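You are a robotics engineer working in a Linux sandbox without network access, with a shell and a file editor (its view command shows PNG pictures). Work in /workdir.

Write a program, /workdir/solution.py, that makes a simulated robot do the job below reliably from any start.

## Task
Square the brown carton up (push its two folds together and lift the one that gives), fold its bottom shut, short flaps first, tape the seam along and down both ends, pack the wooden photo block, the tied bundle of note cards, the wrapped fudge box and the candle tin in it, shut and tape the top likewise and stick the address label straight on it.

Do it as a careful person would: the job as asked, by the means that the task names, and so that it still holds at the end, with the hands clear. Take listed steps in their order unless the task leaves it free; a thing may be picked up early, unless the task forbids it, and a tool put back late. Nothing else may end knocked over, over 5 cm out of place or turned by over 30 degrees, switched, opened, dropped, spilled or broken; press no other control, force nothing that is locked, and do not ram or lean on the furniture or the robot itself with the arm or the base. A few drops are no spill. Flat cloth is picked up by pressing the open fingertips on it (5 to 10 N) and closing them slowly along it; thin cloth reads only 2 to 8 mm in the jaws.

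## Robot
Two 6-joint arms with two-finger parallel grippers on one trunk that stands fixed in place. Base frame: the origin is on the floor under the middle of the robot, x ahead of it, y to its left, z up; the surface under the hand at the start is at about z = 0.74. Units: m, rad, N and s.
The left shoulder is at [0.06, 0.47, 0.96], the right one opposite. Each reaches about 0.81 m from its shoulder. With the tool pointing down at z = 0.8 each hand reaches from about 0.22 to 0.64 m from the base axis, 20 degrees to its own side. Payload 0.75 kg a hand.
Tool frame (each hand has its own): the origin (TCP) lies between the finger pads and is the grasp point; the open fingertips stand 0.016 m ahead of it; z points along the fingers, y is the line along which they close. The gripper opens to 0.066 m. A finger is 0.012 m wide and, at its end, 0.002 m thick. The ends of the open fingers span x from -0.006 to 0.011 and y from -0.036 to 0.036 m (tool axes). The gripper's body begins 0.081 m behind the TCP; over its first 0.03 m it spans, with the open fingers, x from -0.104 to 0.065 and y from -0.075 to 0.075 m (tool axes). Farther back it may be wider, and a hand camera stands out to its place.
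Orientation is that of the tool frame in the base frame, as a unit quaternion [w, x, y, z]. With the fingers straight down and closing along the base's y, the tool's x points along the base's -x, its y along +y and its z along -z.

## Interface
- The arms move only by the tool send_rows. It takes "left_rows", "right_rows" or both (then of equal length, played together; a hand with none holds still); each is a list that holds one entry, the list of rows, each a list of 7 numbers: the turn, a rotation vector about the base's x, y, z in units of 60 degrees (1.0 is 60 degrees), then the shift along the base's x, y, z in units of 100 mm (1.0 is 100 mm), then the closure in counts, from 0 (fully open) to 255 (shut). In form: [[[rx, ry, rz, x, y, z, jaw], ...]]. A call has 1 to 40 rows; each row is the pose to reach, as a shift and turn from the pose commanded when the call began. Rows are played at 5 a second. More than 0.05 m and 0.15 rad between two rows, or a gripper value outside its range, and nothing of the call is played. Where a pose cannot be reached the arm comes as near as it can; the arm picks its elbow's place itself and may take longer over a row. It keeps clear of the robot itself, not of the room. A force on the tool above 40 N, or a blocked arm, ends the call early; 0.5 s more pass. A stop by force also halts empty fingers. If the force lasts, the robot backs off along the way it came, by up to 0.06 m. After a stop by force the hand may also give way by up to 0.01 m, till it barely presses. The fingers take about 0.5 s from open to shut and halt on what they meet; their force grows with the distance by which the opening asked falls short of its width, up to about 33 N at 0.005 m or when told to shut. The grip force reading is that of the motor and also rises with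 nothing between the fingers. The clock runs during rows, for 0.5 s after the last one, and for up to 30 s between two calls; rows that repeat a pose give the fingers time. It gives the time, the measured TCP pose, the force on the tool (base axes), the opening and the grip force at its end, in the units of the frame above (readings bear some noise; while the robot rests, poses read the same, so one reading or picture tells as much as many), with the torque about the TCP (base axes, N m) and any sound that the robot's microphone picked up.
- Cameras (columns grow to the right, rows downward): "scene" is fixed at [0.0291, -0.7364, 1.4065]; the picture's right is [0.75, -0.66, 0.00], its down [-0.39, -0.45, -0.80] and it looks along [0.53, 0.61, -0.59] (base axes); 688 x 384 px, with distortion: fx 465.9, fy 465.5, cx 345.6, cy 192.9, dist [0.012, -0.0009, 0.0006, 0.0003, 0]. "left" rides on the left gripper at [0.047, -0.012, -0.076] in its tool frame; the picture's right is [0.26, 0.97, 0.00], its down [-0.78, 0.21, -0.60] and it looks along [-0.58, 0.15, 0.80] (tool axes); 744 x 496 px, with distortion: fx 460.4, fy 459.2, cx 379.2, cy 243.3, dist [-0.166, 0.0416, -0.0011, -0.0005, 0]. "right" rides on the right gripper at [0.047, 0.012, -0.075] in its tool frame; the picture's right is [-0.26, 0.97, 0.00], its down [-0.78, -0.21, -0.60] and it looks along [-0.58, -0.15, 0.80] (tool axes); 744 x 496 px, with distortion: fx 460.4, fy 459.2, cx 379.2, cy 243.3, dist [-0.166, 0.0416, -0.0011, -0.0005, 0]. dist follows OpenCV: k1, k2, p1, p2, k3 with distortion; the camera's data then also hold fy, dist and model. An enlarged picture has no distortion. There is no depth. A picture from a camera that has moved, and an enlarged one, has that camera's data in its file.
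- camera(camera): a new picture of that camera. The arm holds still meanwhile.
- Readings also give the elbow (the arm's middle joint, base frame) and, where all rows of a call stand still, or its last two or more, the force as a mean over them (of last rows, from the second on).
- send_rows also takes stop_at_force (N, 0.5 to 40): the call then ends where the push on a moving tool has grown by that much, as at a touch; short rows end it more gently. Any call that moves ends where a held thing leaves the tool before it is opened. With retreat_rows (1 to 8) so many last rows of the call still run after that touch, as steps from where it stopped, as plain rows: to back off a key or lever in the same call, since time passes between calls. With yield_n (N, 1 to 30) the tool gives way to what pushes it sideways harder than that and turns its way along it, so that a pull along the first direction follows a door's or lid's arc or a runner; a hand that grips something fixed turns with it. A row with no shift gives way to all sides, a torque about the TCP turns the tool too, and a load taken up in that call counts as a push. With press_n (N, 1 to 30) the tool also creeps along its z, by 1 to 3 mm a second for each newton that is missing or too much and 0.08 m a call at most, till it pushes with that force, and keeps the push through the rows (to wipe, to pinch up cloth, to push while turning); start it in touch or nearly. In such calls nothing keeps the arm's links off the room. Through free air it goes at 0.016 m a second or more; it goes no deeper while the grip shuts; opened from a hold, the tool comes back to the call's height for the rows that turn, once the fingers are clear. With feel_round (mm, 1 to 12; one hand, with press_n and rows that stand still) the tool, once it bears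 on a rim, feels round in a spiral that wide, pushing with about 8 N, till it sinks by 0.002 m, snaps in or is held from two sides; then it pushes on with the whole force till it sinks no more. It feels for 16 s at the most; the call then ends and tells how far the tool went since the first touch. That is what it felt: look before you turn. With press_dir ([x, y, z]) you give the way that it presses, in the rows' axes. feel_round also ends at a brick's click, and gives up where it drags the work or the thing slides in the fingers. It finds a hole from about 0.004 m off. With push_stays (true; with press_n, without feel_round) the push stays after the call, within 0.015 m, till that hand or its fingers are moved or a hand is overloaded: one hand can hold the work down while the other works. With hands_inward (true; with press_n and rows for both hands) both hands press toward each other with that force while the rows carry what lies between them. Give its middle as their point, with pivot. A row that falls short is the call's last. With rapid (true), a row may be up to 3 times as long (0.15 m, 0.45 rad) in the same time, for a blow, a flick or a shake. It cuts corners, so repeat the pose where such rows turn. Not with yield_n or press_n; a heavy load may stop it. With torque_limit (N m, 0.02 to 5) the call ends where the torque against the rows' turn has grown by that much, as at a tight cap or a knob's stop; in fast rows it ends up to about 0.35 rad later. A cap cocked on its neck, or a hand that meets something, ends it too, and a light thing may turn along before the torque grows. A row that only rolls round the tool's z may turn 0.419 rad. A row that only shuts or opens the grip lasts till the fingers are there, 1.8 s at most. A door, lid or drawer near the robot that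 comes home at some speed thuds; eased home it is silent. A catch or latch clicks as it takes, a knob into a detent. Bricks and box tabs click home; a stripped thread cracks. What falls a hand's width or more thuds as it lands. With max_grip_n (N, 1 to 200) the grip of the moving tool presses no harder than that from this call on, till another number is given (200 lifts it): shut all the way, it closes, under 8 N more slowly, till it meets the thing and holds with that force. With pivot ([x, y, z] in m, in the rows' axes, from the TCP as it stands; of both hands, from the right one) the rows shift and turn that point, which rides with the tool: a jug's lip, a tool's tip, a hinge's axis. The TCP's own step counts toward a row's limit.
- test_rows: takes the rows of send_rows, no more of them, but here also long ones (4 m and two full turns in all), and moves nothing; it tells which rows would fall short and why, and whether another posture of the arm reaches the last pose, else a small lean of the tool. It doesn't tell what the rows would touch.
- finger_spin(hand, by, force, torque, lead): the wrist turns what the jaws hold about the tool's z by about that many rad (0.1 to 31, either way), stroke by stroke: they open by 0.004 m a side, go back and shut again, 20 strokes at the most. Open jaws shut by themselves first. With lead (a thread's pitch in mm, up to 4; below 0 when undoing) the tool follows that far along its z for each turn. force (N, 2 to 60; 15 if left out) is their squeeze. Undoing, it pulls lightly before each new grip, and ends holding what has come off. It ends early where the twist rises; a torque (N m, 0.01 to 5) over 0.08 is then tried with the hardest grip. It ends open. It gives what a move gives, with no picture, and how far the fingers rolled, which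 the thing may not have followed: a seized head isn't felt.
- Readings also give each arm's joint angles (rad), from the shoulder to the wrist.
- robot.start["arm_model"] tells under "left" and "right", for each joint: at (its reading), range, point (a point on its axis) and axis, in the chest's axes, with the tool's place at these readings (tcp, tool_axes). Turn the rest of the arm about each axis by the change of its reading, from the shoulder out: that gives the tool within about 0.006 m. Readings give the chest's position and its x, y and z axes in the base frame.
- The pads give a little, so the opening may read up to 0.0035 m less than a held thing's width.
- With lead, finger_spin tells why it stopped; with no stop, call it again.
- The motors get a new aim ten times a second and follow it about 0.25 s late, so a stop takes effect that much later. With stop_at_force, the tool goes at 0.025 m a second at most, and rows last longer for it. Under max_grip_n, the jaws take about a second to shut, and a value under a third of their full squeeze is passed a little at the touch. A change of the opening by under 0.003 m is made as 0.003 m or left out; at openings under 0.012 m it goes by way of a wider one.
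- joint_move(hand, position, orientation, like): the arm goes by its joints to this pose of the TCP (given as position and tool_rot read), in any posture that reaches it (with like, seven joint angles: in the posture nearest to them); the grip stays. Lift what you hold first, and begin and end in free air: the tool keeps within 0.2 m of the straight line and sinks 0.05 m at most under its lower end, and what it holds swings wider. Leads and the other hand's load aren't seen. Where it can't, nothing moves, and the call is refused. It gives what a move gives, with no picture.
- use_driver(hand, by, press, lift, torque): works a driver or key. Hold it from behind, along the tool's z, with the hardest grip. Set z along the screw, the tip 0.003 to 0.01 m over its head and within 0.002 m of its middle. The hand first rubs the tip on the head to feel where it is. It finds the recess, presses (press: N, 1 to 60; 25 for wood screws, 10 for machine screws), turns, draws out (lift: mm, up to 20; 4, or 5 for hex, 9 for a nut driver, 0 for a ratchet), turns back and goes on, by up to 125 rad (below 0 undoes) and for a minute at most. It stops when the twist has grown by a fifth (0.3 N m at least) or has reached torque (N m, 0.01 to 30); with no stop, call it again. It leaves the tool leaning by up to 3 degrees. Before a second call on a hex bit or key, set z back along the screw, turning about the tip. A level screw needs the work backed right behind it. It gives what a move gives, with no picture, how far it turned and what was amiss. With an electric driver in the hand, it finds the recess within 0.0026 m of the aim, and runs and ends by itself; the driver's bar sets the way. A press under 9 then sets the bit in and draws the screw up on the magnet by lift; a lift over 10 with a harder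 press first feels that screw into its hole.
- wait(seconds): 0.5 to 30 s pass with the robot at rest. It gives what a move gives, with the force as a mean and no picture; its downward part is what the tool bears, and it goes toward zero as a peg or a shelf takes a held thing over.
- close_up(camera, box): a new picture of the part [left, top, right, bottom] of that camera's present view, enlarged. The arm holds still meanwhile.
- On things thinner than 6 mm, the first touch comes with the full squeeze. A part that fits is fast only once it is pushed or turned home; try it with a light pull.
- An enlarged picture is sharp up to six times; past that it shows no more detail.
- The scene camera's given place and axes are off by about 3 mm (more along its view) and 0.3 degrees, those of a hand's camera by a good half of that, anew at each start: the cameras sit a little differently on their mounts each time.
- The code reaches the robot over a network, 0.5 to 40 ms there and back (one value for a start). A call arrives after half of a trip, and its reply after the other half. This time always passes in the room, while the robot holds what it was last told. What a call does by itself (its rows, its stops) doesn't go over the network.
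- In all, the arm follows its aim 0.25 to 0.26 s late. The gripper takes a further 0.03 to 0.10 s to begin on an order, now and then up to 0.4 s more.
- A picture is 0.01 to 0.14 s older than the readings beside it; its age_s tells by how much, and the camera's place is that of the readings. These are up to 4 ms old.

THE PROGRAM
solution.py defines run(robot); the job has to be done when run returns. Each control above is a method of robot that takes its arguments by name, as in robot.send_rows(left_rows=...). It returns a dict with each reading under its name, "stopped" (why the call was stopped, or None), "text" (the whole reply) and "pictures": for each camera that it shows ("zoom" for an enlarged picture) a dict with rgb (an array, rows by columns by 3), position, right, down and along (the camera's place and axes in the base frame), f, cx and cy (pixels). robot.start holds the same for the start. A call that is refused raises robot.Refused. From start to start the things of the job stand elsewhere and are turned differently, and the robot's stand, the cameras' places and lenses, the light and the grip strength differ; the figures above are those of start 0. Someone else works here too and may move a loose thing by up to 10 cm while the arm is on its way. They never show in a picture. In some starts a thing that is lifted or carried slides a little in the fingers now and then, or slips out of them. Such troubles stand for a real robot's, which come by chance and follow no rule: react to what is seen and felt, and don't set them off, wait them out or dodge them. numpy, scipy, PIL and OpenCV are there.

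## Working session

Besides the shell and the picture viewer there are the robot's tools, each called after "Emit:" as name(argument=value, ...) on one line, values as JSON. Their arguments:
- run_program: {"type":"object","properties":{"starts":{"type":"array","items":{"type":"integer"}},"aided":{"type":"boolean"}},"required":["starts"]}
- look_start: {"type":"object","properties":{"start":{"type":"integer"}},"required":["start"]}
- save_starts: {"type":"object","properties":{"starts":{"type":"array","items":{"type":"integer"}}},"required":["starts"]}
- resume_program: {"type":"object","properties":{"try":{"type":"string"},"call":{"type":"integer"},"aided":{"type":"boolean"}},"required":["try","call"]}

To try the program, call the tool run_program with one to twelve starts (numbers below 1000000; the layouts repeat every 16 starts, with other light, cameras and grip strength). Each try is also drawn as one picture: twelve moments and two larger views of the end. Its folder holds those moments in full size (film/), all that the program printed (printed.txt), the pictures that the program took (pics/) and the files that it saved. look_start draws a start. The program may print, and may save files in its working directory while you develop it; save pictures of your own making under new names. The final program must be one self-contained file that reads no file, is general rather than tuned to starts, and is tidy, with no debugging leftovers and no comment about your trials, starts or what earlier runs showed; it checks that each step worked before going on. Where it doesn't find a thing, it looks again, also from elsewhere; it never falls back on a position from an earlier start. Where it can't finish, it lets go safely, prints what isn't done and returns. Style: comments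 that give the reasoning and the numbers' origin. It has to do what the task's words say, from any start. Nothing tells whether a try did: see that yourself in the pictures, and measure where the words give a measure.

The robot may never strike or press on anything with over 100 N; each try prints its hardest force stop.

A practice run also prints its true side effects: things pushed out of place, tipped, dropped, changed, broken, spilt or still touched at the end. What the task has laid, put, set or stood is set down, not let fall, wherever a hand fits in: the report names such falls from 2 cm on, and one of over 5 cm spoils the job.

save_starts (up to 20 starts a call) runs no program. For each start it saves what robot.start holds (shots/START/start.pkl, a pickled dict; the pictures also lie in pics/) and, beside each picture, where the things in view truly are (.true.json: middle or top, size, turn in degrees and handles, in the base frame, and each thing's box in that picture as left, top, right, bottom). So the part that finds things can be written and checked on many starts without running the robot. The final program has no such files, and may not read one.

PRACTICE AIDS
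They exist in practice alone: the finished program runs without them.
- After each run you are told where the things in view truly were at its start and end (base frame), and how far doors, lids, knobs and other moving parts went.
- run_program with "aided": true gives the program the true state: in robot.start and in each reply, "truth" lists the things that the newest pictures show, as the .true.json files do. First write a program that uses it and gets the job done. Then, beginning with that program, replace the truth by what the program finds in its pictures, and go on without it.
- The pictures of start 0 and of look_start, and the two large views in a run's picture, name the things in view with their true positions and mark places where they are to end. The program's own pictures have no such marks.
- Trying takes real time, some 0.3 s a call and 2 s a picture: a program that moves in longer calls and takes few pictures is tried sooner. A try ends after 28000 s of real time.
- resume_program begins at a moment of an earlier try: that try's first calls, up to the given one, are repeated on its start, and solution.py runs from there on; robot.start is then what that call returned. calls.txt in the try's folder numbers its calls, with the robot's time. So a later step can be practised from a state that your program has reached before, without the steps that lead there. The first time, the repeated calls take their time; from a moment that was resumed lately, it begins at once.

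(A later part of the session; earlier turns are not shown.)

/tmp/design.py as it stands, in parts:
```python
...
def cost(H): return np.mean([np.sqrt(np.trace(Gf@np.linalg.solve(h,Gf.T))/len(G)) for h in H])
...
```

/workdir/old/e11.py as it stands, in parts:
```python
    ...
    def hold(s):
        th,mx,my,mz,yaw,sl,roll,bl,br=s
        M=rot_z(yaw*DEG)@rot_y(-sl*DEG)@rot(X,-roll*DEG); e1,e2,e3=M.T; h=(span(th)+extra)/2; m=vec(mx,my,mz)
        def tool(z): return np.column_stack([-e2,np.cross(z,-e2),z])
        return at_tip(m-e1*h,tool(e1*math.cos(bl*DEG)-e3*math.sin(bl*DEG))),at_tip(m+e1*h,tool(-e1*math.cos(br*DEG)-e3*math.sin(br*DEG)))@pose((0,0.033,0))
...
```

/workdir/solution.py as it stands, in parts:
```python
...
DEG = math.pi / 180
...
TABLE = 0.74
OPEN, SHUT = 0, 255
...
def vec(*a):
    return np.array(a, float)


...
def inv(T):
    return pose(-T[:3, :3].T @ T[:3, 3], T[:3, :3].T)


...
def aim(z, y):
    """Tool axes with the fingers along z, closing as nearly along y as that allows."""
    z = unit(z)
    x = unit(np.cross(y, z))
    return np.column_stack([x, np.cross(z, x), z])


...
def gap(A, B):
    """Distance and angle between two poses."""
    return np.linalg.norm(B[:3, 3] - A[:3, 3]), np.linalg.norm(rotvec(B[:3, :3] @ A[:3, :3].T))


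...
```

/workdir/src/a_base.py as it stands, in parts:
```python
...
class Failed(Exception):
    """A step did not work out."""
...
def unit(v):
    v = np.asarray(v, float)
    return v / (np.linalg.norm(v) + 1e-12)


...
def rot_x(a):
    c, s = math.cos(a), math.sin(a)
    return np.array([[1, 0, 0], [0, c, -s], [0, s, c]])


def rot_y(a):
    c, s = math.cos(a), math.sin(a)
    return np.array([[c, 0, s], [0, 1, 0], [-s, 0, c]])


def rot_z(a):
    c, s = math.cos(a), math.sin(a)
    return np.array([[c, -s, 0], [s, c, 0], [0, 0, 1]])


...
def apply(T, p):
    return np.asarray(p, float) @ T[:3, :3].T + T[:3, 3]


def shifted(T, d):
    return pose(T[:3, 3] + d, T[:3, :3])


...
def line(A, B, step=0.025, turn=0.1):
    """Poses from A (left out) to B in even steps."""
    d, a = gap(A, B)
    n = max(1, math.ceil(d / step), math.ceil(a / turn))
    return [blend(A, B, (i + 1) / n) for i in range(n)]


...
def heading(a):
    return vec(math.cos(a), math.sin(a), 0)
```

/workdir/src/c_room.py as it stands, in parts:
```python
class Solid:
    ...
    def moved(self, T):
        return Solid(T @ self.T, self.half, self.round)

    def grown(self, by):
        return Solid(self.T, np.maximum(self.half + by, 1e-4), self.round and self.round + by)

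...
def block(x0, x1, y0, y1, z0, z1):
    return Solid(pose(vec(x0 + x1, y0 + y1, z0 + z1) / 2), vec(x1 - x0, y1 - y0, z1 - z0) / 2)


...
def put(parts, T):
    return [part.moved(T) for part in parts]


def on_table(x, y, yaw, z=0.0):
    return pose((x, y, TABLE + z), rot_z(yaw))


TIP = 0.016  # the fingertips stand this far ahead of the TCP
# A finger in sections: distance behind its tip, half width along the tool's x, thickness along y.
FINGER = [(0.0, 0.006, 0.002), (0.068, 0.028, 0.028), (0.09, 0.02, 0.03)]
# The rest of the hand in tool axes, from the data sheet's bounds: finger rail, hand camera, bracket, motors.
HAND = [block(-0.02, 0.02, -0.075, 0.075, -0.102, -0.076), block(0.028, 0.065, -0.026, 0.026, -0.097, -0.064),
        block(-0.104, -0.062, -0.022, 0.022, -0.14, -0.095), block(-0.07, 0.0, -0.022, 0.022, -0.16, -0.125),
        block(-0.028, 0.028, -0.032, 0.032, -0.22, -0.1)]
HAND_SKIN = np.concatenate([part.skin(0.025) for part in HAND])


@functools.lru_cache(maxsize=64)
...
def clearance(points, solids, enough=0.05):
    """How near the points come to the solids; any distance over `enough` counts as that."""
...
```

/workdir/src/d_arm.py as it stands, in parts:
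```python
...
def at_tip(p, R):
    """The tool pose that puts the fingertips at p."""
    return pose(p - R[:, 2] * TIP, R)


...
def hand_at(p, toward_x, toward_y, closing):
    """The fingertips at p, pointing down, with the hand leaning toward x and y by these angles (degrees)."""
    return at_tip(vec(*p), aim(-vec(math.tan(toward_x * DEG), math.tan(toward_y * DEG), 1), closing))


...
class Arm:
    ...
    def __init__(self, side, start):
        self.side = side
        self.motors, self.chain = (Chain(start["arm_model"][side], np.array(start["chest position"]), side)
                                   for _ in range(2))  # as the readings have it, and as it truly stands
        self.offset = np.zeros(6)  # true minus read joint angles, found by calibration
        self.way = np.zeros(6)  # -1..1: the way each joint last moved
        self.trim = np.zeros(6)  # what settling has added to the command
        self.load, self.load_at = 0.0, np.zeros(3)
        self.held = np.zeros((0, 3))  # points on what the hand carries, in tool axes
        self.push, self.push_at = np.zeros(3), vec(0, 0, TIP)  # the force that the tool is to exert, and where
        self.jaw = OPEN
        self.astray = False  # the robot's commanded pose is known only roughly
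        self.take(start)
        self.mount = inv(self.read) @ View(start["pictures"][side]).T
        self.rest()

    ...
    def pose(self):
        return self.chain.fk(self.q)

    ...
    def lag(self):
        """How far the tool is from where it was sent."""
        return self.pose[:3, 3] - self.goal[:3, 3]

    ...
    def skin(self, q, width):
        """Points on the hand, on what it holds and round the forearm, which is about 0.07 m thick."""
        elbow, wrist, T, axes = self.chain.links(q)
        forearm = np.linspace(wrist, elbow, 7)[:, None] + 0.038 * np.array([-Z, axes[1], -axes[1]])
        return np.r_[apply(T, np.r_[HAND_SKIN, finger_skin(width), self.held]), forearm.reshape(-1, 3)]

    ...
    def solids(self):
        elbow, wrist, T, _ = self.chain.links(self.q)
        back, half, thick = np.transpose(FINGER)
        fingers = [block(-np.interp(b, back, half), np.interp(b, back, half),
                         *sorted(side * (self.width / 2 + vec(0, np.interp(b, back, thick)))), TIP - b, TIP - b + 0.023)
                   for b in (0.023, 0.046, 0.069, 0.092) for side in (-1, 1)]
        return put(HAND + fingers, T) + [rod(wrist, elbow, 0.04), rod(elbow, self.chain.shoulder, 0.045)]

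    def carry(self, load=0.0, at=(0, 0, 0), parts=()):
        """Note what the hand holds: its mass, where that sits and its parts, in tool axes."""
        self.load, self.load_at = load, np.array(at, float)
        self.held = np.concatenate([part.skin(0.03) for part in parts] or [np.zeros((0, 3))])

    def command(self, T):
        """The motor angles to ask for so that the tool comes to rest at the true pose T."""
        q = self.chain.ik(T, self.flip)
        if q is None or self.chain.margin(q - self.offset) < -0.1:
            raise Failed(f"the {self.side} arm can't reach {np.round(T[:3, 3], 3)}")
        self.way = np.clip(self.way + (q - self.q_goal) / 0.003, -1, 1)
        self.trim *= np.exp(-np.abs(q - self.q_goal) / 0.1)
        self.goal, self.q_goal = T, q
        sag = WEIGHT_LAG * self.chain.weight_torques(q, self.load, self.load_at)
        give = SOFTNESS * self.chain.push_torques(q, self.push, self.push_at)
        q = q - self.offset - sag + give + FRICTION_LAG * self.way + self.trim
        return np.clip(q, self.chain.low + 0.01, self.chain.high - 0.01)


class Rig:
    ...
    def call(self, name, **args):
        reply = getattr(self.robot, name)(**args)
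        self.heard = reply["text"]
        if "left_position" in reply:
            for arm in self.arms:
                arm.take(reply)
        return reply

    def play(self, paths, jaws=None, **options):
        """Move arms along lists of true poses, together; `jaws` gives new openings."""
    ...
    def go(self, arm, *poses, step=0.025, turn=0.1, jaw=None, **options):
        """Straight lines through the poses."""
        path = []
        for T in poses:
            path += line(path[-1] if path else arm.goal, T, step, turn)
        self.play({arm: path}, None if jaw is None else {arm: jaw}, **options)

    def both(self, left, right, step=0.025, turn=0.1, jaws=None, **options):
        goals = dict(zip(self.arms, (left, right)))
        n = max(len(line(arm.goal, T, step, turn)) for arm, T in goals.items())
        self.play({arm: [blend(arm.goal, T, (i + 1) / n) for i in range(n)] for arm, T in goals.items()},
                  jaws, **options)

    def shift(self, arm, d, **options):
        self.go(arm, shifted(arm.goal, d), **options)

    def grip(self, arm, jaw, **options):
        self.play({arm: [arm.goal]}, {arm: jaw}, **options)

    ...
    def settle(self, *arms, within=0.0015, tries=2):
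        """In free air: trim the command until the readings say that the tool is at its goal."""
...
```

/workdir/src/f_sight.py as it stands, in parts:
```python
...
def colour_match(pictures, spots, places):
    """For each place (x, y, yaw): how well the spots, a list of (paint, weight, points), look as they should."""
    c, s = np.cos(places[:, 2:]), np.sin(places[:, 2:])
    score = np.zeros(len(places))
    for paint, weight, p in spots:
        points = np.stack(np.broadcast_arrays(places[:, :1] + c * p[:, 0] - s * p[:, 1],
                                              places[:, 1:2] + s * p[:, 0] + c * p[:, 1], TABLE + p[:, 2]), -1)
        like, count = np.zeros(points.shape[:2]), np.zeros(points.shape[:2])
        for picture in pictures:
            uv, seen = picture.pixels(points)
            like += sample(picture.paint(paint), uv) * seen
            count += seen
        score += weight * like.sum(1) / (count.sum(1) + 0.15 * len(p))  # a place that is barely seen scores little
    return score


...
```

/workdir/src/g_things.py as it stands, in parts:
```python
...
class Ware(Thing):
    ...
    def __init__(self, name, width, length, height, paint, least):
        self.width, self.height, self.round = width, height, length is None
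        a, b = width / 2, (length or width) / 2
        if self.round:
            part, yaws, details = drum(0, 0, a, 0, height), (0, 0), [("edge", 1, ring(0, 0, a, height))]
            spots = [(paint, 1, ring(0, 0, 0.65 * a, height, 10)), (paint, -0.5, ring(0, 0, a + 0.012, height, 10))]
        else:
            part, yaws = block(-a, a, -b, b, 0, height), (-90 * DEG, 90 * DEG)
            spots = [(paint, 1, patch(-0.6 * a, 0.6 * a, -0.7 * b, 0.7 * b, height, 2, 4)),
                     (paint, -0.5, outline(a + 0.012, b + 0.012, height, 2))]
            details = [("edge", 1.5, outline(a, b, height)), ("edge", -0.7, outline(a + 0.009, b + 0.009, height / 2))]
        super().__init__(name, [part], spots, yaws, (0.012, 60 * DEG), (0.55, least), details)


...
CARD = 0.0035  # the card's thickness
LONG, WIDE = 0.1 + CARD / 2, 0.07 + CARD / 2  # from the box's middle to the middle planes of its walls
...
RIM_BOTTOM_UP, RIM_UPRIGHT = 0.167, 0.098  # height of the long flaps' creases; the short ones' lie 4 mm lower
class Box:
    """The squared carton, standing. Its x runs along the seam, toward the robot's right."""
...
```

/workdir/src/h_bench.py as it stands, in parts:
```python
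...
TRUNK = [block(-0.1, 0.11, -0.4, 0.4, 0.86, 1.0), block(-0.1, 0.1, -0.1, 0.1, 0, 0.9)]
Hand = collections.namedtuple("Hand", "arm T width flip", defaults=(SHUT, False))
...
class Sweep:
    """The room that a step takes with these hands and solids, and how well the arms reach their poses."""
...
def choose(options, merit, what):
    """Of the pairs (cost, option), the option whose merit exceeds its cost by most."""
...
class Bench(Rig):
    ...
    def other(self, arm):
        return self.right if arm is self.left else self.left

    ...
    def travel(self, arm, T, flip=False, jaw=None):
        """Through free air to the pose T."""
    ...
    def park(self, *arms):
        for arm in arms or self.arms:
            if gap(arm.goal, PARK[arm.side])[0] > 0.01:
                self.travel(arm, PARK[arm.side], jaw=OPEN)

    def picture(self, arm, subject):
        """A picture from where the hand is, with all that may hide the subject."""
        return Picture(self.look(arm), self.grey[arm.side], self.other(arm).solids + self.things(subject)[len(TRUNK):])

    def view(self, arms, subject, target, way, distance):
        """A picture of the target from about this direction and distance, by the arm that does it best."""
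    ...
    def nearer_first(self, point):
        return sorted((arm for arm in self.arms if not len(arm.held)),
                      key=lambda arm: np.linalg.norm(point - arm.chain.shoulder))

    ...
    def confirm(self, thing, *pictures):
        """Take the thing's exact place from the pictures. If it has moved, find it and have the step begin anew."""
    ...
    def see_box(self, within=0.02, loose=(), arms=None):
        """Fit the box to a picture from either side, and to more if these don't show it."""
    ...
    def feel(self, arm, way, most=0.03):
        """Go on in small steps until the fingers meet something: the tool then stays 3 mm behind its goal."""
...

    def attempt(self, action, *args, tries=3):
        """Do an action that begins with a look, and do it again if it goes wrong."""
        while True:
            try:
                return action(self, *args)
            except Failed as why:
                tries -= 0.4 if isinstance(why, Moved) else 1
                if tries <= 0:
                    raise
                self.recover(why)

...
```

```bash
cd /workdir; cat > src/i_carry.py <<'EOF'


PEEK = pose((0.045, 0, -0.1))  # from a grasp to where the camera sees the thing clear of the fingers


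def grasps(ware):
    """Pairs (cost, tool pose in the ware's axes) for taking it across its narrow side, by its upper part."""
    return [(abs(lean) / 100 + abs(side) / 25, at_tip(Z * ware.grip_level, R))
            for turn in range(0, 360, 30 if ware.round else 180) for lean in range(-24, 25, 8) for side in (-7, 0, 7)
            for R in [rot_z(turn * DEG) @ aim(-Z, X) @ rot_y(lean * DEG) @ rot_x(side * DEG)]]


def grasp_merit(bench, arm, ware, T):
    """The fingers must keep off what is to stay in place, but may brush a loose neighbour."""
    sweep = Sweep(Hand(arm, P, ware.width + 0.012) for P in (T, shifted(T, 0.035 * Z), T @ PEEK))
    loose = bench.solids(t for t in bench.wares + [bench.flat, bench.box] if t is not ware)
    merit = sweep.merit(bench.fixtures(), 0.012)
    return merit if merit <= 0 else min(merit, (clearance(sweep.points, loose) + 0.003) / 0.01)


def holds_on(bench, ware):
    """The best few ways to take a ware where it lies: pairs (cost, (arm, grasp))."""
    rated = [(cost, grasp_merit(bench, arm, ware, ware.T @ G), (arm, G)) for arm in bench.arms for cost, G in grasps(ware)]
    return sorted(((cost + 1 - merit, hold) for cost, merit, hold in rated if merit > 0), key=lambda p: p[0])[:16]


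def pick_up(bench, arm, ware, G):
    bench.park(bench.other(arm))
    bench.travel(arm, ware.T @ G @ PEEK, jaw=OPEN)
    bench.confirm(ware, bench.picture(arm, ware))
    T = ware.T @ G
    bench.go(arm, shifted(T, 0.03 * Z), jaw=ware.width + 0.012)
    bench.settle(arm)
    bench.go(arm, T, step=0.01)
    if arm.lag[2] < 0.005:
        bench.grip(arm, SHUT, max_grip_n=12)  # 5 times the heaviest ware's need, and too little to dent a box
    if not -0.006 < arm.width - ware.width < 0.004:
        bench.grip(arm, ware.width + 0.012)
        bench.shift(arm, 0.05 * Z)
        raise Failed(f"the fingers miss the {ware.name}")
    bench.hold(arm, ware, G, 0.08)
    bench.shift(arm, 0.03 * Z, step=0.015)


def put_down(bench, arm, T):
    """Lower the held ware to the tool pose T, let go and rise."""
    ware = arm.thing
    bench.go(arm, shifted(T, 0.012 * Z), step=0.015)
    bench.settle(arm)
    bench.go(arm, T, step=0.005)
    bench.check_grip(arm)
    if arm.lag[2] > 0.01:
        raise Failed(f"the {ware.name} comes down on something")
    bench.release(arm, ware.width + 0.008)
    bench.shift(arm, 0.035 * Z, step=0.012)


def move_ware(bench, ware, places, use=lambda place: 1):
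    """Take a ware to the best of the pairs (cost, place); use(place) tells how well a place serves."""
    options = [(a + b, (*hold, place)) for a, hold in holds_on(bench, ware) for b, place in places]

    def merit(option):
        arm, G, place = option
        value = grasp_merit(bench, arm, ware, on_table(*place) @ G)
        return value if value <= 0 else min(value, use(place))

    arm, G, place = choose(options, merit, f"moving the {ware.name}")
    pick_up(bench, arm, ware, G)
    T = on_table(*place) @ G
    bench.travel(arm, shifted(T, 0.03 * Z))
    put_down(bench, arm, T)


def free_places(bench, ware, busy, cost):
    """The best places, by cost(places), for a ware: on the table, off the points `busy` and with room for fingers."""
    places = np.stack(np.meshgrid(np.arange(bench.front + 0.03, 0.62, 0.012), np.arange(-0.3, bench.edge - 0.03, 0.012),
                                  np.arange(0, 180, 45) * DEG), -1).reshape(-1, 3)
    body, bays = (spread_out(part.skin(0.02), places) for part in (ware.parts[0], ware.bay))

    def room(points, solids):
        flat = points.reshape(-1, 3)
        return np.min([solid.distance(flat) for solid in solids], axis=0).reshape(len(places), -1).min(1)

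    def off(points):
        return cKDTree(np.r_[points[:, :2], [[9, 9]]]).query(body[..., :2])[0].min(1)

    others = [other for other in bench.wares if other is not ware and other.place is not None]
    loose = bench.solids(others + [bench.flat, bench.box])
    inside = np.minimum(body[..., 0].min(1) - bench.front, bench.edge - body[..., 1].max(1))
    free = (inside > 0.008) & (off(busy) > 0.016) & (room(body, loose) > 0.008) & (room(body, bench.fixtures()) > 0.02)
    hemmed = room(body, [other.bay.moved(other.T) for other in others] + TRUNK) < 0
    costs = cost(places) + 0.3 * (off(bench.wanted) < 0.02) + 0.3 * (room(bays, loose) < 0) + 0.3 * hemmed
    best = np.flatnonzero(free)[np.argsort(costs[free])]
    # Neighbouring places are alike, so beyond the first few only every fifth is kept.
    return [(costs[i], places[i]) for i in np.r_[best[:20], best[20:300:5]]]


def make_room(bench, sweep):
    """Move the wares that are in the way of a step aside, to the left where they can be."""
    def move_one(bench):
        blocking = [ware for ware in bench.wares if ware.place is not None and clearance(sweep.low, ware.solids) < 0.01]
        if blocking:
            costs = {ware: min([cost for cost, _ in holds_on(bench, ware)], default=9) for ware in blocking}
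            ware = min(blocking, key=lambda ware: costs[ware] - 3 * ware.place[1])
            move_ware(bench, ware, free_places(bench, ware, sweep.low, lambda p: 0.5 * (bench.edge - p[:, 1])))
        return blocking

    for _ in range(10):
        if not bench.attempt(move_one):
            return
    raise Failed("the wares stay in the way")


def plan_shove(bench, thing, place, holds):
    """Plan to slide a thing to a place with one of the holds: pairs (cost, hands in the thing's axes).

    Gives the hands and the stations on the way, and clears that way.
    """
    A, B = thing.T, on_table(*place)
    aside = [shifted(A, d) for d in (0.04 * Y, -0.04 * Y, -0.04 * X)]
    vias = [[], [pose(B[:3, 3], A[:3, :3])], [pose(A[:3, 3], B[:3, :3])]] + [[via] for via in aside]

    def sweep(option):
        hands, stations = option
        way = [A] + [F for a, b in zip([A] + stations, stations) for F in line(a, b, 0.03, 0.15)]
        return Sweep((hand._replace(T=F @ hand.T) for F in way for hand in hands),
                     (part.moved(F) for F in way[1:] for part in thing.parts))

    fixtures = [solid.grown(-0.004) for solid in bench.fixtures()]  # the carton may lie right beside them at first
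    options = [(cost + 0.05 * len(via), (hands, via + [B])) for cost, hands in holds for via in vias]
    option = choose(options, lambda option: sweep(option).merit(fixtures, 0.015), f"moving the {thing.name}")
    make_room(bench, sweep(option))
    return option


def shove(bench, thing, hands, stations):
    """The hands have hold of the thing; slide it through the stations."""
    way = [F for a, b in zip([thing.T] + stations, stations) for F in line(a, b, 0.012, 0.06)]
    bench.play({hand.arm: [F @ hand.T for F in way] for hand in hands})
    bench.settle(*(hand.arm for hand in hands), within=0.004, tries=1)
    thing.place = place_of(way[-1])


def is_at(thing, place):
    distance, angle = gap(thing.T, on_table(*place))
    return distance < 0.012 and angle < 5 * DEG
EOF
cat > src/j_carton.py <<'EOF'


PUSH_LINE = -0.02  # the folds are pushed here, a little toward the bottom flaps, so that the hands end high enough
HOOK = vec(0, -OPEN / 2, TIP)  # the open right hand works with this fingertip


def at_left_fold(x, z):
    return hand_at((x, PUSH_LINE, z), -30, 0, -X)


def at_right_fold(x, z):
    """The lean lifts the other finger 19 mm, clear of the carton."""
    return hand_at((x, PUSH_LINE, z), 17, 0, -X) @ pose((0, OPEN / 2, 0))


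def diagonal(corner):
    """The distance between the two folds when the walls meet at this angle (degrees)."""
    return math.sqrt(0.2 ** 2 + 0.14 ** 2 + 2 * 0.2 * 0.14 * math.cos(corner * DEG))


def by_the_folds(stance, extra=0.005):
    """Both tool poses that hold the open carton between the fingertips, by its two folds.

    A stance is: the corner's angle; the middle's x, y, z; the diagonal's yaw and slope; the roll about it; how far
    each hand leans off it within the carton's section; how far both lean along the folds. Angles are in degrees.
    """
    corner, x, y, z, *angles = stance
    yaw, slope, roll, lean_left, lean_right, rise = np.multiply(angles, DEG)
    M = pose((x, y, z), rot_z(yaw) @ rot_y(-slope) @ rot_x(-roll))
    half = (diagonal(corner) + extra) / 2
    left, right = (M @ at_tip(side * half * X, rot_y(-side * lean) @ rot_z(-side * rise) @ aim(-side * X, side * Z))
                   for side, lean in ((-1, lean_left), (1, lean_right)))
    return left, right @ pose((0, OPEN / 2, 0))


def standing_up(spot):
    """The stances from just off the table to standing on its top flaps, and the one that bends the corners."""
    x, y, yaw = spot[0], spot[1] + 0.02, spot[3] / DEG
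    low = TABLE + 0.118 - PUSH_LINE
    return [vec(*s) for s in ((65, x, y, TABLE + 0.1, -90, 0, 0, 50, 45, 0), (65, x, y, TABLE + 0.19, -90, 0, 20, 15, 15, 0),
                              (65, x, y, TABLE + 0.19, -90, 0, 90, 0, 0, 8), (70, x, y, low, yaw, 0, 90, 0, 0, 8),
                              (133, x, y, low, yaw, 0, 90, 0, 0, 8))]


def box_in_stance(stance):
    box = Box((0, 0, 0), RIM_BOTTOM_UP)
    box.corner = stance[0] * DEG
    to_fold = LONG * X + WIDE * heading(box.corner)
    box.place = vec(stance[1], stance[2], stance[4] * DEG - math.atan2(to_fold[1], to_fold[0]))
    return box


def squaring_sweep(bench, spot):
    F, stances = on_table(*spot[:3]), standing_up(spot)
    pairs = [(F @ at_left_fold(-0.184, 0), F @ at_right_fold(0.184, 0)), (F @ at_left_fold(-0.17, 0), F @ at_right_fold(0.11, 0.115))]
    pairs += [by_the_folds(a + (b - a) * s) for a, b in zip(stances, stances[1:]) for s in (0, 0.5, 1)]
    hands = [hand for left, right in pairs for hand in (Hand(bench.left, left), Hand(bench.right, right, OPEN))]
    return Sweep(hands, put(bench.flat.parts, F) + bench.solids(map(box_in_stance, stances[-2:])))


def choose_flat_spot(bench):
    """x, y and yaw of the flat carton, and the yaw of its diagonal once it stands."""
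    options = [(2 * abs(x - bench.front - 0.13) + (y + 0.3) + abs(turn) / 200 + abs(yaw + 75) / 300, (x, y, (turn - 90) * DEG, yaw * DEG))
               for x in bench.front + vec(0.11, 0.13, 0.15, 0.17) for y in np.arange(-0.3, -0.04, 0.02)
               for turn in (-10, 0, 10) for yaw in (-85, -75, -65)]
    return choose(options, lambda spot: squaring_sweep(bench, spot).merit(bench.fixtures()), "squaring the carton")


def see_flat(bench):
    middle = bench.flat.T[:3, 3]
    bench.confirm(bench.flat, bench.view([bench.right], bench.flat, middle, vec(-0.25, -0.1, 1), 0.38))


def drag_flat(bench):
    """Press the open fingertips on the flat carton and draw it to where both hands get at its folds."""
    flat, arm, place = bench.flat, bench.right, bench.spots["flat"][:3]
    if not is_at(flat, place):
        holds = [(lean / 100, [Hand(arm, hand_at((0, 0, 0.006), 0, -lean, closing), OPEN)])
                 for lean in (0, 10, 20) for closing in (X, -X)]
        (hand,), stations = plan_shove(bench, flat, place, holds)
        bench.park(bench.left)
        see_flat(bench)
        bench.travel(arm, shifted(flat.T @ hand.T, 0.04 * Z), jaw=OPEN)
        arm.push = -10 * Z
        bench.go(arm, flat.T @ hand.T, step=0.01)
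        shove(bench, flat, [hand], stations)
        arm.push = np.zeros(3)
        bench.shift(arm, 0.05 * Z)
    see_flat(bench)
    if not is_at(flat, place):
        raise Failed("the flat carton doesn't follow the fingers")


def lift_fold(bench):
    """Push the folds together. The right one gives: it is led up along its arc till the walls stand at 55 degrees."""
    left, right, F = bench.left, bench.right, bench.flat.T
    bench.travel(left, F @ at_left_fold(-0.182, 0.06), jaw=SHUT)
    bench.travel(right, F @ at_right_fold(0.182, 0.06), jaw=OPEN)
    bench.both(F @ at_left_fold(-0.182, 0.001), F @ at_right_fold(0.182, 0.005), step=0.01)
    # Only a push on the upper of the two layers lifts the fold, so the height is felt right here.
    bench.feel(right, -Z)
    level = apply(right.pose, HOOK)[2] - TABLE + 0.0078
    bench.go(right, F @ at_right_fold(0.182, level + 0.008), step=0.008)
    bench.go(right, F @ at_right_fold(0.182, level), step=0.008)
    bench.settle(right, within=0.0005)
    bench.both(F @ at_left_fold(-0.172, 0.001), F @ at_right_fold(0.168, level), step=0.004)
    right.push_at = HOOK
    left.push, right.push = F[:3, :3] @ vec(22, 0, -2), F[:3, :3] @ vec(-22, 0, 0)
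    bench.both(left.goal, right.goal)
    crease = apply(inv(F), left.tip)[0] + 0.2015  # between the long wall, which stays down, and the one that rises
    for start, end, force in ((2, 10, 22), (10, 20, 14), (20, 35, 8), (35, 55, 3)):
        middle = (start + end) / 2 * DEG
        right.push = -force * F[:3, :3] @ vec(math.cos(middle), 0, math.sin(middle))
        left.push = F[:3, :3] @ vec(force * math.cos(middle), 0, -2)
        arc = [F @ at_right_fold(crease + 0.138 * math.cos(a), CARD + 0.138 * math.sin(a))
               for a in np.linspace(start, end, (end - start) // 3 + 1)[1:] * DEG]
        bench.play({left: [left.goal], right: arc})
    left.push = right.push = np.zeros(3)


def change_stance(bench, a, b, extra):
    pairs = [by_the_folds(a + (b - a) * s, extra) for s in np.linspace(0, 1, 15)[1:]]
    bench.play(dict(zip(bench.arms, zip(*pairs))))


def square_up(bench):
    """Open the carton, stand it bottom up and bend its corners so far that they spring back to square."""
    left, right, spot = bench.left, bench.right, bench.spots["flat"]
    make_room(bench, squaring_sweep(bench, spot))
    bench.attempt(drag_flat)
    lift_fold(bench)
    a, b = left.tip, apply(right.pose, HOOK)
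    way, extra = unit(b - a), np.linalg.norm(b - a) - diagonal(55)
    slope = math.asin(way[2]) / DEG
    stances = [vec(55, *(a + b) / 2, math.atan2(way[1], way[0]) / DEG, slope, 0, 60 + slope, 73 - slope, 0)]
    stances += standing_up(spot)
    for a, b in zip(stances, stances[1:]):
        change_stance(bench, a, b, extra)
    bench.call("wait", seconds=6)
    change_stance(bench, stances[-1], stances[-2], extra)
    bench.both(shifted(left.goal, 0.15 * Z), shifted(right.goal, 0.15 * Z))
    right.push_at = vec(0, 0, TIP)
    bench.flat.place, bench.box = None, box_in_stance(np.r_[92, stances[-1][1:]])
    bench.see_box(0.04)


def pull_box(bench, place):
    """Pinch the right short flap, which stands up, and slide the box to a place."""
    box, arm = bench.box, bench.right
    if not is_at(box, place):
        holds = [(abs(lean - 10) / 100, [Hand(arm, hand_at((LONG, 0, box.rim + 0.036), 0, -lean, closing), 0.04)])
                 for lean in (0, 10, 20) for closing in (X, -X)]
        (hand,), stations = plan_shove(bench, box, place, holds)
        bench.park(bench.left)
        bench.travel(arm, shifted(box.T @ hand.T, 0.06 * Z), jaw=0.04)
        bench.go(arm, box.T @ hand.T, step=0.015)
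        bench.grip(arm, SHUT, max_grip_n=200)
        if 0.0007 < arm.width < 0.007:
            shove(bench, box, [hand], stations)
        bench.grip(arm, 0.03)
        bench.shift(arm, 0.06 * Z)
        bench.see_box()
    if not is_at(box, place):
        raise Failed("the box doesn't follow the fingers")


def beside_flap(crease, rim, angle, out, off):
    """How far from the box's middle and how high a point lies that is `out` along a flap and `off` outside it."""
    a = angle * DEG
    return crease - out * math.sin(a) + off * math.cos(a), rim + out * math.cos(a) + off * math.sin(a)


def on_short_flap(rim, side, angle):
    """The hands stand upright in the end, with just room for both; the camera is kept off the long flap."""
    x, z = beside_flap(0.098, rim - 0.004, angle, np.interp(angle, (0, 90, 140), (0.05, 0.042, 0.04)), 0.006)
    return hand_at((side * x, 0.015, z), side * np.interp(angle, (0, 90, 130, 150), (40, 30, 16, 8)), -6, -X)


def on_long_flap(rim, side, angle):
    """The left hand has the far flap. A flap that is spread wide is taken by its edge, with the finger's flank."""
    y, z = beside_flap(0.069, rim, angle, np.interp(angle, (-70, -25), (0.062, 0.055)), np.interp(angle, (-70, -25), (0.018, 0.006)))
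    return hand_at((side * np.interp(angle, (50, 90), (0, 0.008)), -side * y, z), side * 35, -side * 33, side * Y)


def in_long_flap(rim, side, angle):
    y, z = beside_flap(0.069, rim, angle, 0.052, -0.006)
    return hand_at((0, -side * y, z), side * np.interp(angle, (-90, 0), (10, 24)), side * np.interp(angle, (-90, 0), (-10, 0)), -side * Y)


def flap_sweep(bench, box, on_flap, angles):
    hands = [Hand(arm, box.T @ on_flap(box.rim, side, a)) for a in angles for arm, side in zip(bench.arms, (-1, 1))]
    return Sweep(hands, box.solids + [block(-LONG, LONG, -WIDE, WIDE, 0, 0.01).moved(box.T)])


def turn_flaps(bench, on_flap, outward, start, stages, back):
    """Both hands turn two facing flaps at once, so that the box stays put, and hold them till the creases yield.

    `outward` points to the right hand's flap; the stages are (angle, push) pairs.
    """
    B, rim, sides = bench.box.T, bench.box.rim, dict(zip(bench.arms, (-1, 1)))

    def arc(a, b, push):
        for arm, side in sides.items():
            arm.push = -push * B[:3, :3] @ (side * outward * math.cos(b * DEG) + Z * math.sin(b * DEG))
        angles = np.linspace(a, b, int(abs(b - a) / 8) + 2)[1:]
        bench.play({arm: [B @ on_flap(rim, side, angle) for angle in angles] for arm, side in sides.items()})

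    def above(arm, angle):
        return B @ shifted(on_flap(rim, sides[arm], angle), vec(0.025 * sides[arm], 0, 0.06))

    for arm in sides:
        bench.travel(arm, above(arm, start), jaw=SHUT)
    bench.both(*(B @ on_flap(rim, side, start) for side in sides.values()), step=0.015)
    for end, push in stages:
        if (end - start) * push > 0:
            arc(start, end, push)
            start = end
    bench.call("wait", seconds=6)
    arc(start, back, 0)
    bench.both(*(above(arm, back) for arm in sides))


def fold_short_flaps(bench):
    """A crease keeps about 0.6 of the angle at which it was held, so the flaps are pushed well into the box."""
    box = bench.box
    turn_flaps(bench, on_short_flap, X, box.flaps[:2].min() / DEG - 18, ((25, 3), (60, 5), (130, 6), (155, 6)), 60)
    box.flaps[:2] = 89 * DEG
    bench.see_box(loose=(0, 1))
    if box.flaps[:2].min() < 84 * DEG:
        raise Failed("the short flaps spring back")


def fold_long_flaps(bench):
    """These can't go past flat, so they come back to about 50 degrees: far enough to be pressed shut from above."""
    box = bench.box
    turn_flaps(bench, on_long_flap, -Y, box.flaps[2:].min() / DEG - 15, ((-25, 2), (25, 3), (60, 6), (90, 6)), 30)
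    box.flaps[2:] = 50 * DEG
    bench.see_box(loose=(2, 3))
    if box.flaps[2:].min() < 38 * DEG:
        raise Failed("the long flaps spring back")


def spread_long_flaps(bench):
    """The hand's camera and bracket need the room when it reaches to the box's floor."""
    box = bench.box
    turn_flaps(bench, in_long_flap, -Y, box.flaps[2:].max() / DEG + 12, ((-25, -2), (-60, -4), (-105, -5)), -30)
    box.flaps[2:] = -60 * DEG
    bench.see_box(loose=(2, 3))
    if box.flaps[2:].max() > -50 * DEG:
        raise Failed("the long flaps don't stay open")


def at_end_wall(side, tilt, camera, off=0.0):
    """An open hand end-on against an end wall, in axes whose origin lies between the two hands."""
    way = -vec(side * math.cos(tilt * DEG), 0, math.sin(tilt * DEG))
    return at_tip(side * (LONG + CARD / 2 + off) * X, aim(way, camera * side * Y))


def clamp_ends(bench, hands, push):
    """Bring both hands to the end walls; `hands` are in the box's axes."""
    B = bench.box.T
    for hand, side in zip(hands, (-1, 1)):
        bench.travel(hand.arm, B @ shifted(hand.T, vec(0.035 * side, 0, 0.04)), jaw=OPEN)
    for off, step in ((0.03, 0.025), (0.004, 0.01)):
        bench.both(*(B @ shifted(hand.T, off * side * X) for hand, side in zip(hands, (-1, 1))), step=step)
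    bench.left.push, bench.right.push = push * B[:3, 0], -push * B[:3, 0]
    bench.both(*(B @ hand.T for hand in hands), step=0.002)


def let_go_of_ends(bench):
    along = bench.box.T[:3, 0]
    bench.left.push = bench.right.push = np.zeros(3)
    for d, step in ((0.002 * along, 0.002), (0.033 * along, 0.012)):
        bench.both(shifted(bench.left.goal, -d), shifted(bench.right.goal, d), step=step)
    bench.both(*(shifted(arm.goal, 0.06 * Z) for arm in bench.arms))


def slide_box(bench, place):
    """Slide the shut box between both hands."""
    box = bench.box
    if not is_at(box, place):
        holds = [((60 - tilt) / 100, [Hand(arm, shifted(at_end_wall(side, tilt, camera), (box.top - 0.024) * Z), OPEN)
                                      for arm, side, camera in zip(bench.arms, (-1, 1), cameras)])
                 for tilt in (60, 48) for cameras in itertools.product((-1, 1), repeat=2)]
        hands, stations = plan_shove(bench, box, place, holds)
        clamp_ends(bench, hands, 3)
        shove(bench, box, hands, stations)
        let_go_of_ends(bench)
        bench.see_box()
    if not is_at(box, place):
        raise Failed("the box doesn't follow the hands")


# Turning over: the hands' height, the roll about the line between them, and their tilt, which keeps the brackets
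# and then the cameras off the table. The box's corners swing 0.127 m from that line.
TURNING = [(0.105, 0, 8), (0.145, 0, 5), (0.145, 90, 0), (0.145, 180, -5), (0.08, 180, -8), (0.064, 180, -8)]


def turning_hands(place, height, roll, tilt):
    M = on_table(*place, height) @ pose(R=rot_x(roll * DEG))
    return [M @ at_end_wall(side, tilt, 1) for side in (-1, 1)]


def turning_sweep(bench, place):
    B, hands = on_table(*place), []
    for stage in TURNING + [(0.145, 45, 3), (0.145, 135, -3)]:
        for arm, side, T in zip(bench.arms, (-1, 1), turning_hands(place, *stage)):
            hands += [Hand(arm, shifted(T, off * side * B[:3, 0]), OPEN) for off in (0, 0.035)]
    return Sweep(hands, [block(-LONG, LONG, -WIDE - 0.015, WIDE + 0.015, 0, 0.06).moved(B),
                         block(-LONG, LONG, -0.127, 0.127, 0.06, 0.23).moved(B)])


def turn_over(bench):
    """Take the box between both hands by its end walls, roll it half a turn and set it on its taped bottom."""
    bench.attempt(slide_box, bench.spots["turn"])
    box = bench.box
    make_room(bench, turning_sweep(bench, box.place))
    clamp_ends(bench, [Hand(arm, inv(box.T) @ T) for arm, T in zip(bench.arms, turning_hands(box.place, *TURNING[0]))], 8)
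    for a, b in zip(TURNING, TURNING[1:]):
        stages = np.linspace(a, b, 15 if a[1] != b[1] else 7)[1:]
        bench.play(dict(zip(bench.arms, zip(*(turning_hands(box.place, *stage) for stage in stages)))))
    bench.box = Box(box.place, RIM_UPRIGHT)
    let_go_of_ends(bench)
    bench.see_box(loose=range(4))
EOF
python3 - <<'EOF'
p='/workdir/src/f_sight.py'; s=open(p).read()
s=s.replace('''    c, s = np.cos(places[:, 2:]), np.sin(places[:, 2:])
    score = np.zeros(len(places))
    for paint, weight, p in spots:
        points = np.stack(np.broadcast_arrays(places[:, :1] + c * p[:, 0] - s * p[:, 1],
                                              places[:, 1:2] + s * p[:, 0] + c * p[:, 1], TABLE + p[:, 2]), -1)
''','''    score = np.zeros(len(places))
    for paint, weight, p in spots:
        points = spread_out(p, places)
''')
open(p,'w').write(s)
p='/workdir/src/c_room.py'; s=open(p).read()
s=s.replace('''    return pose((x, y, TABLE + z), rot_z(yaw))
''','''    return pose((x, y, TABLE + z), rot_z(yaw))


def place_of(T):
    return vec(T[0, 3], T[1, 3], math.atan2(T[1, 0], T[0, 0]))


def spread_out(p, places):
    """A thing's points p as they lie at each of many places (x, y, yaw)."""
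    c, s = np.cos(places[:, 2:]), np.sin(places[:, 2:])
    return np.stack(np.broadcast_arrays(places[:, :1] + c * p[:, 0] - s * p[:, 1],
                                        places[:, 1:2] + s * p[:, 0] + c * p[:, 1], TABLE + p[:, 2]), -1)
''')
open(p,'w').write(s)
p='/workdir/src/g_things.py'; s=open(p).read()
s=s.replace('''        a, b = width / 2, (length or width) / 2
''','''        self.grip_level = height - (0.012 if height < 0.03 else 0.014)
        a, b = width / 2, (length or width) / 2
        self.bay = block(-a - 0.018, a + 0.018, -0.015, 0.015, 0, height)  # with the room that the fingers need
''')
open(p,'w').write(s)
p='/workdir/src/d_arm.py'; s=open(p).read()
s=s.replace('''        self.load, self.load_at = 0.0, np.zeros(3)
        self.held = np.zeros((0, 3))  # points on what the hand carries, in tool axes
''','''        self.carry()
''')
a=s.index('    def carry('); b=s.index('    def command(')
s=s[:a]+'''    def carry(self, thing=None, grasp=np.eye(4), load=0.0):
        """Note what the hand holds, the tool's pose in that thing's axes, and its mass."""
        self.thing, self.grasp, self.load = thing, grasp, load
        parts = put(thing.parts, inv(grasp)) if thing else []
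        self.held = np.concatenate([part.skin(0.03) for part in parts] or [np.zeros((0, 3))])
        self.load_at = self.held.mean(0) if thing else np.zeros(3)

'''+s[b:]
open(p,'w').write(s)
p='/workdir/src/h_bench.py'; s=open(p).read()
s=s.replace('if not len(arm.held))','if not arm.thing)')
s=s.replace('''    def attempt(self''','''    def hold(self, arm, thing, grasp, load):
        """From now on the thing rides with the hand."""
        arm.carry(thing, grasp, load)
        arm.held_width, thing.place = arm.width, None

    def check_grip(self, arm):
        if arm.width < arm.held_width - 0.008:
            raise Failed(f"the {arm.thing.name} has slipped from the fingers")

    def release(self, arm, jaw):
        arm.thing.place = place_of(arm.goal @ inv(arm.grasp))
        arm.carry()
        self.grip(arm, jaw, max_grip_n=200)

    def attempt(self''')
open(p,'w').write(s)
EOF
```

```text
(no output)
```

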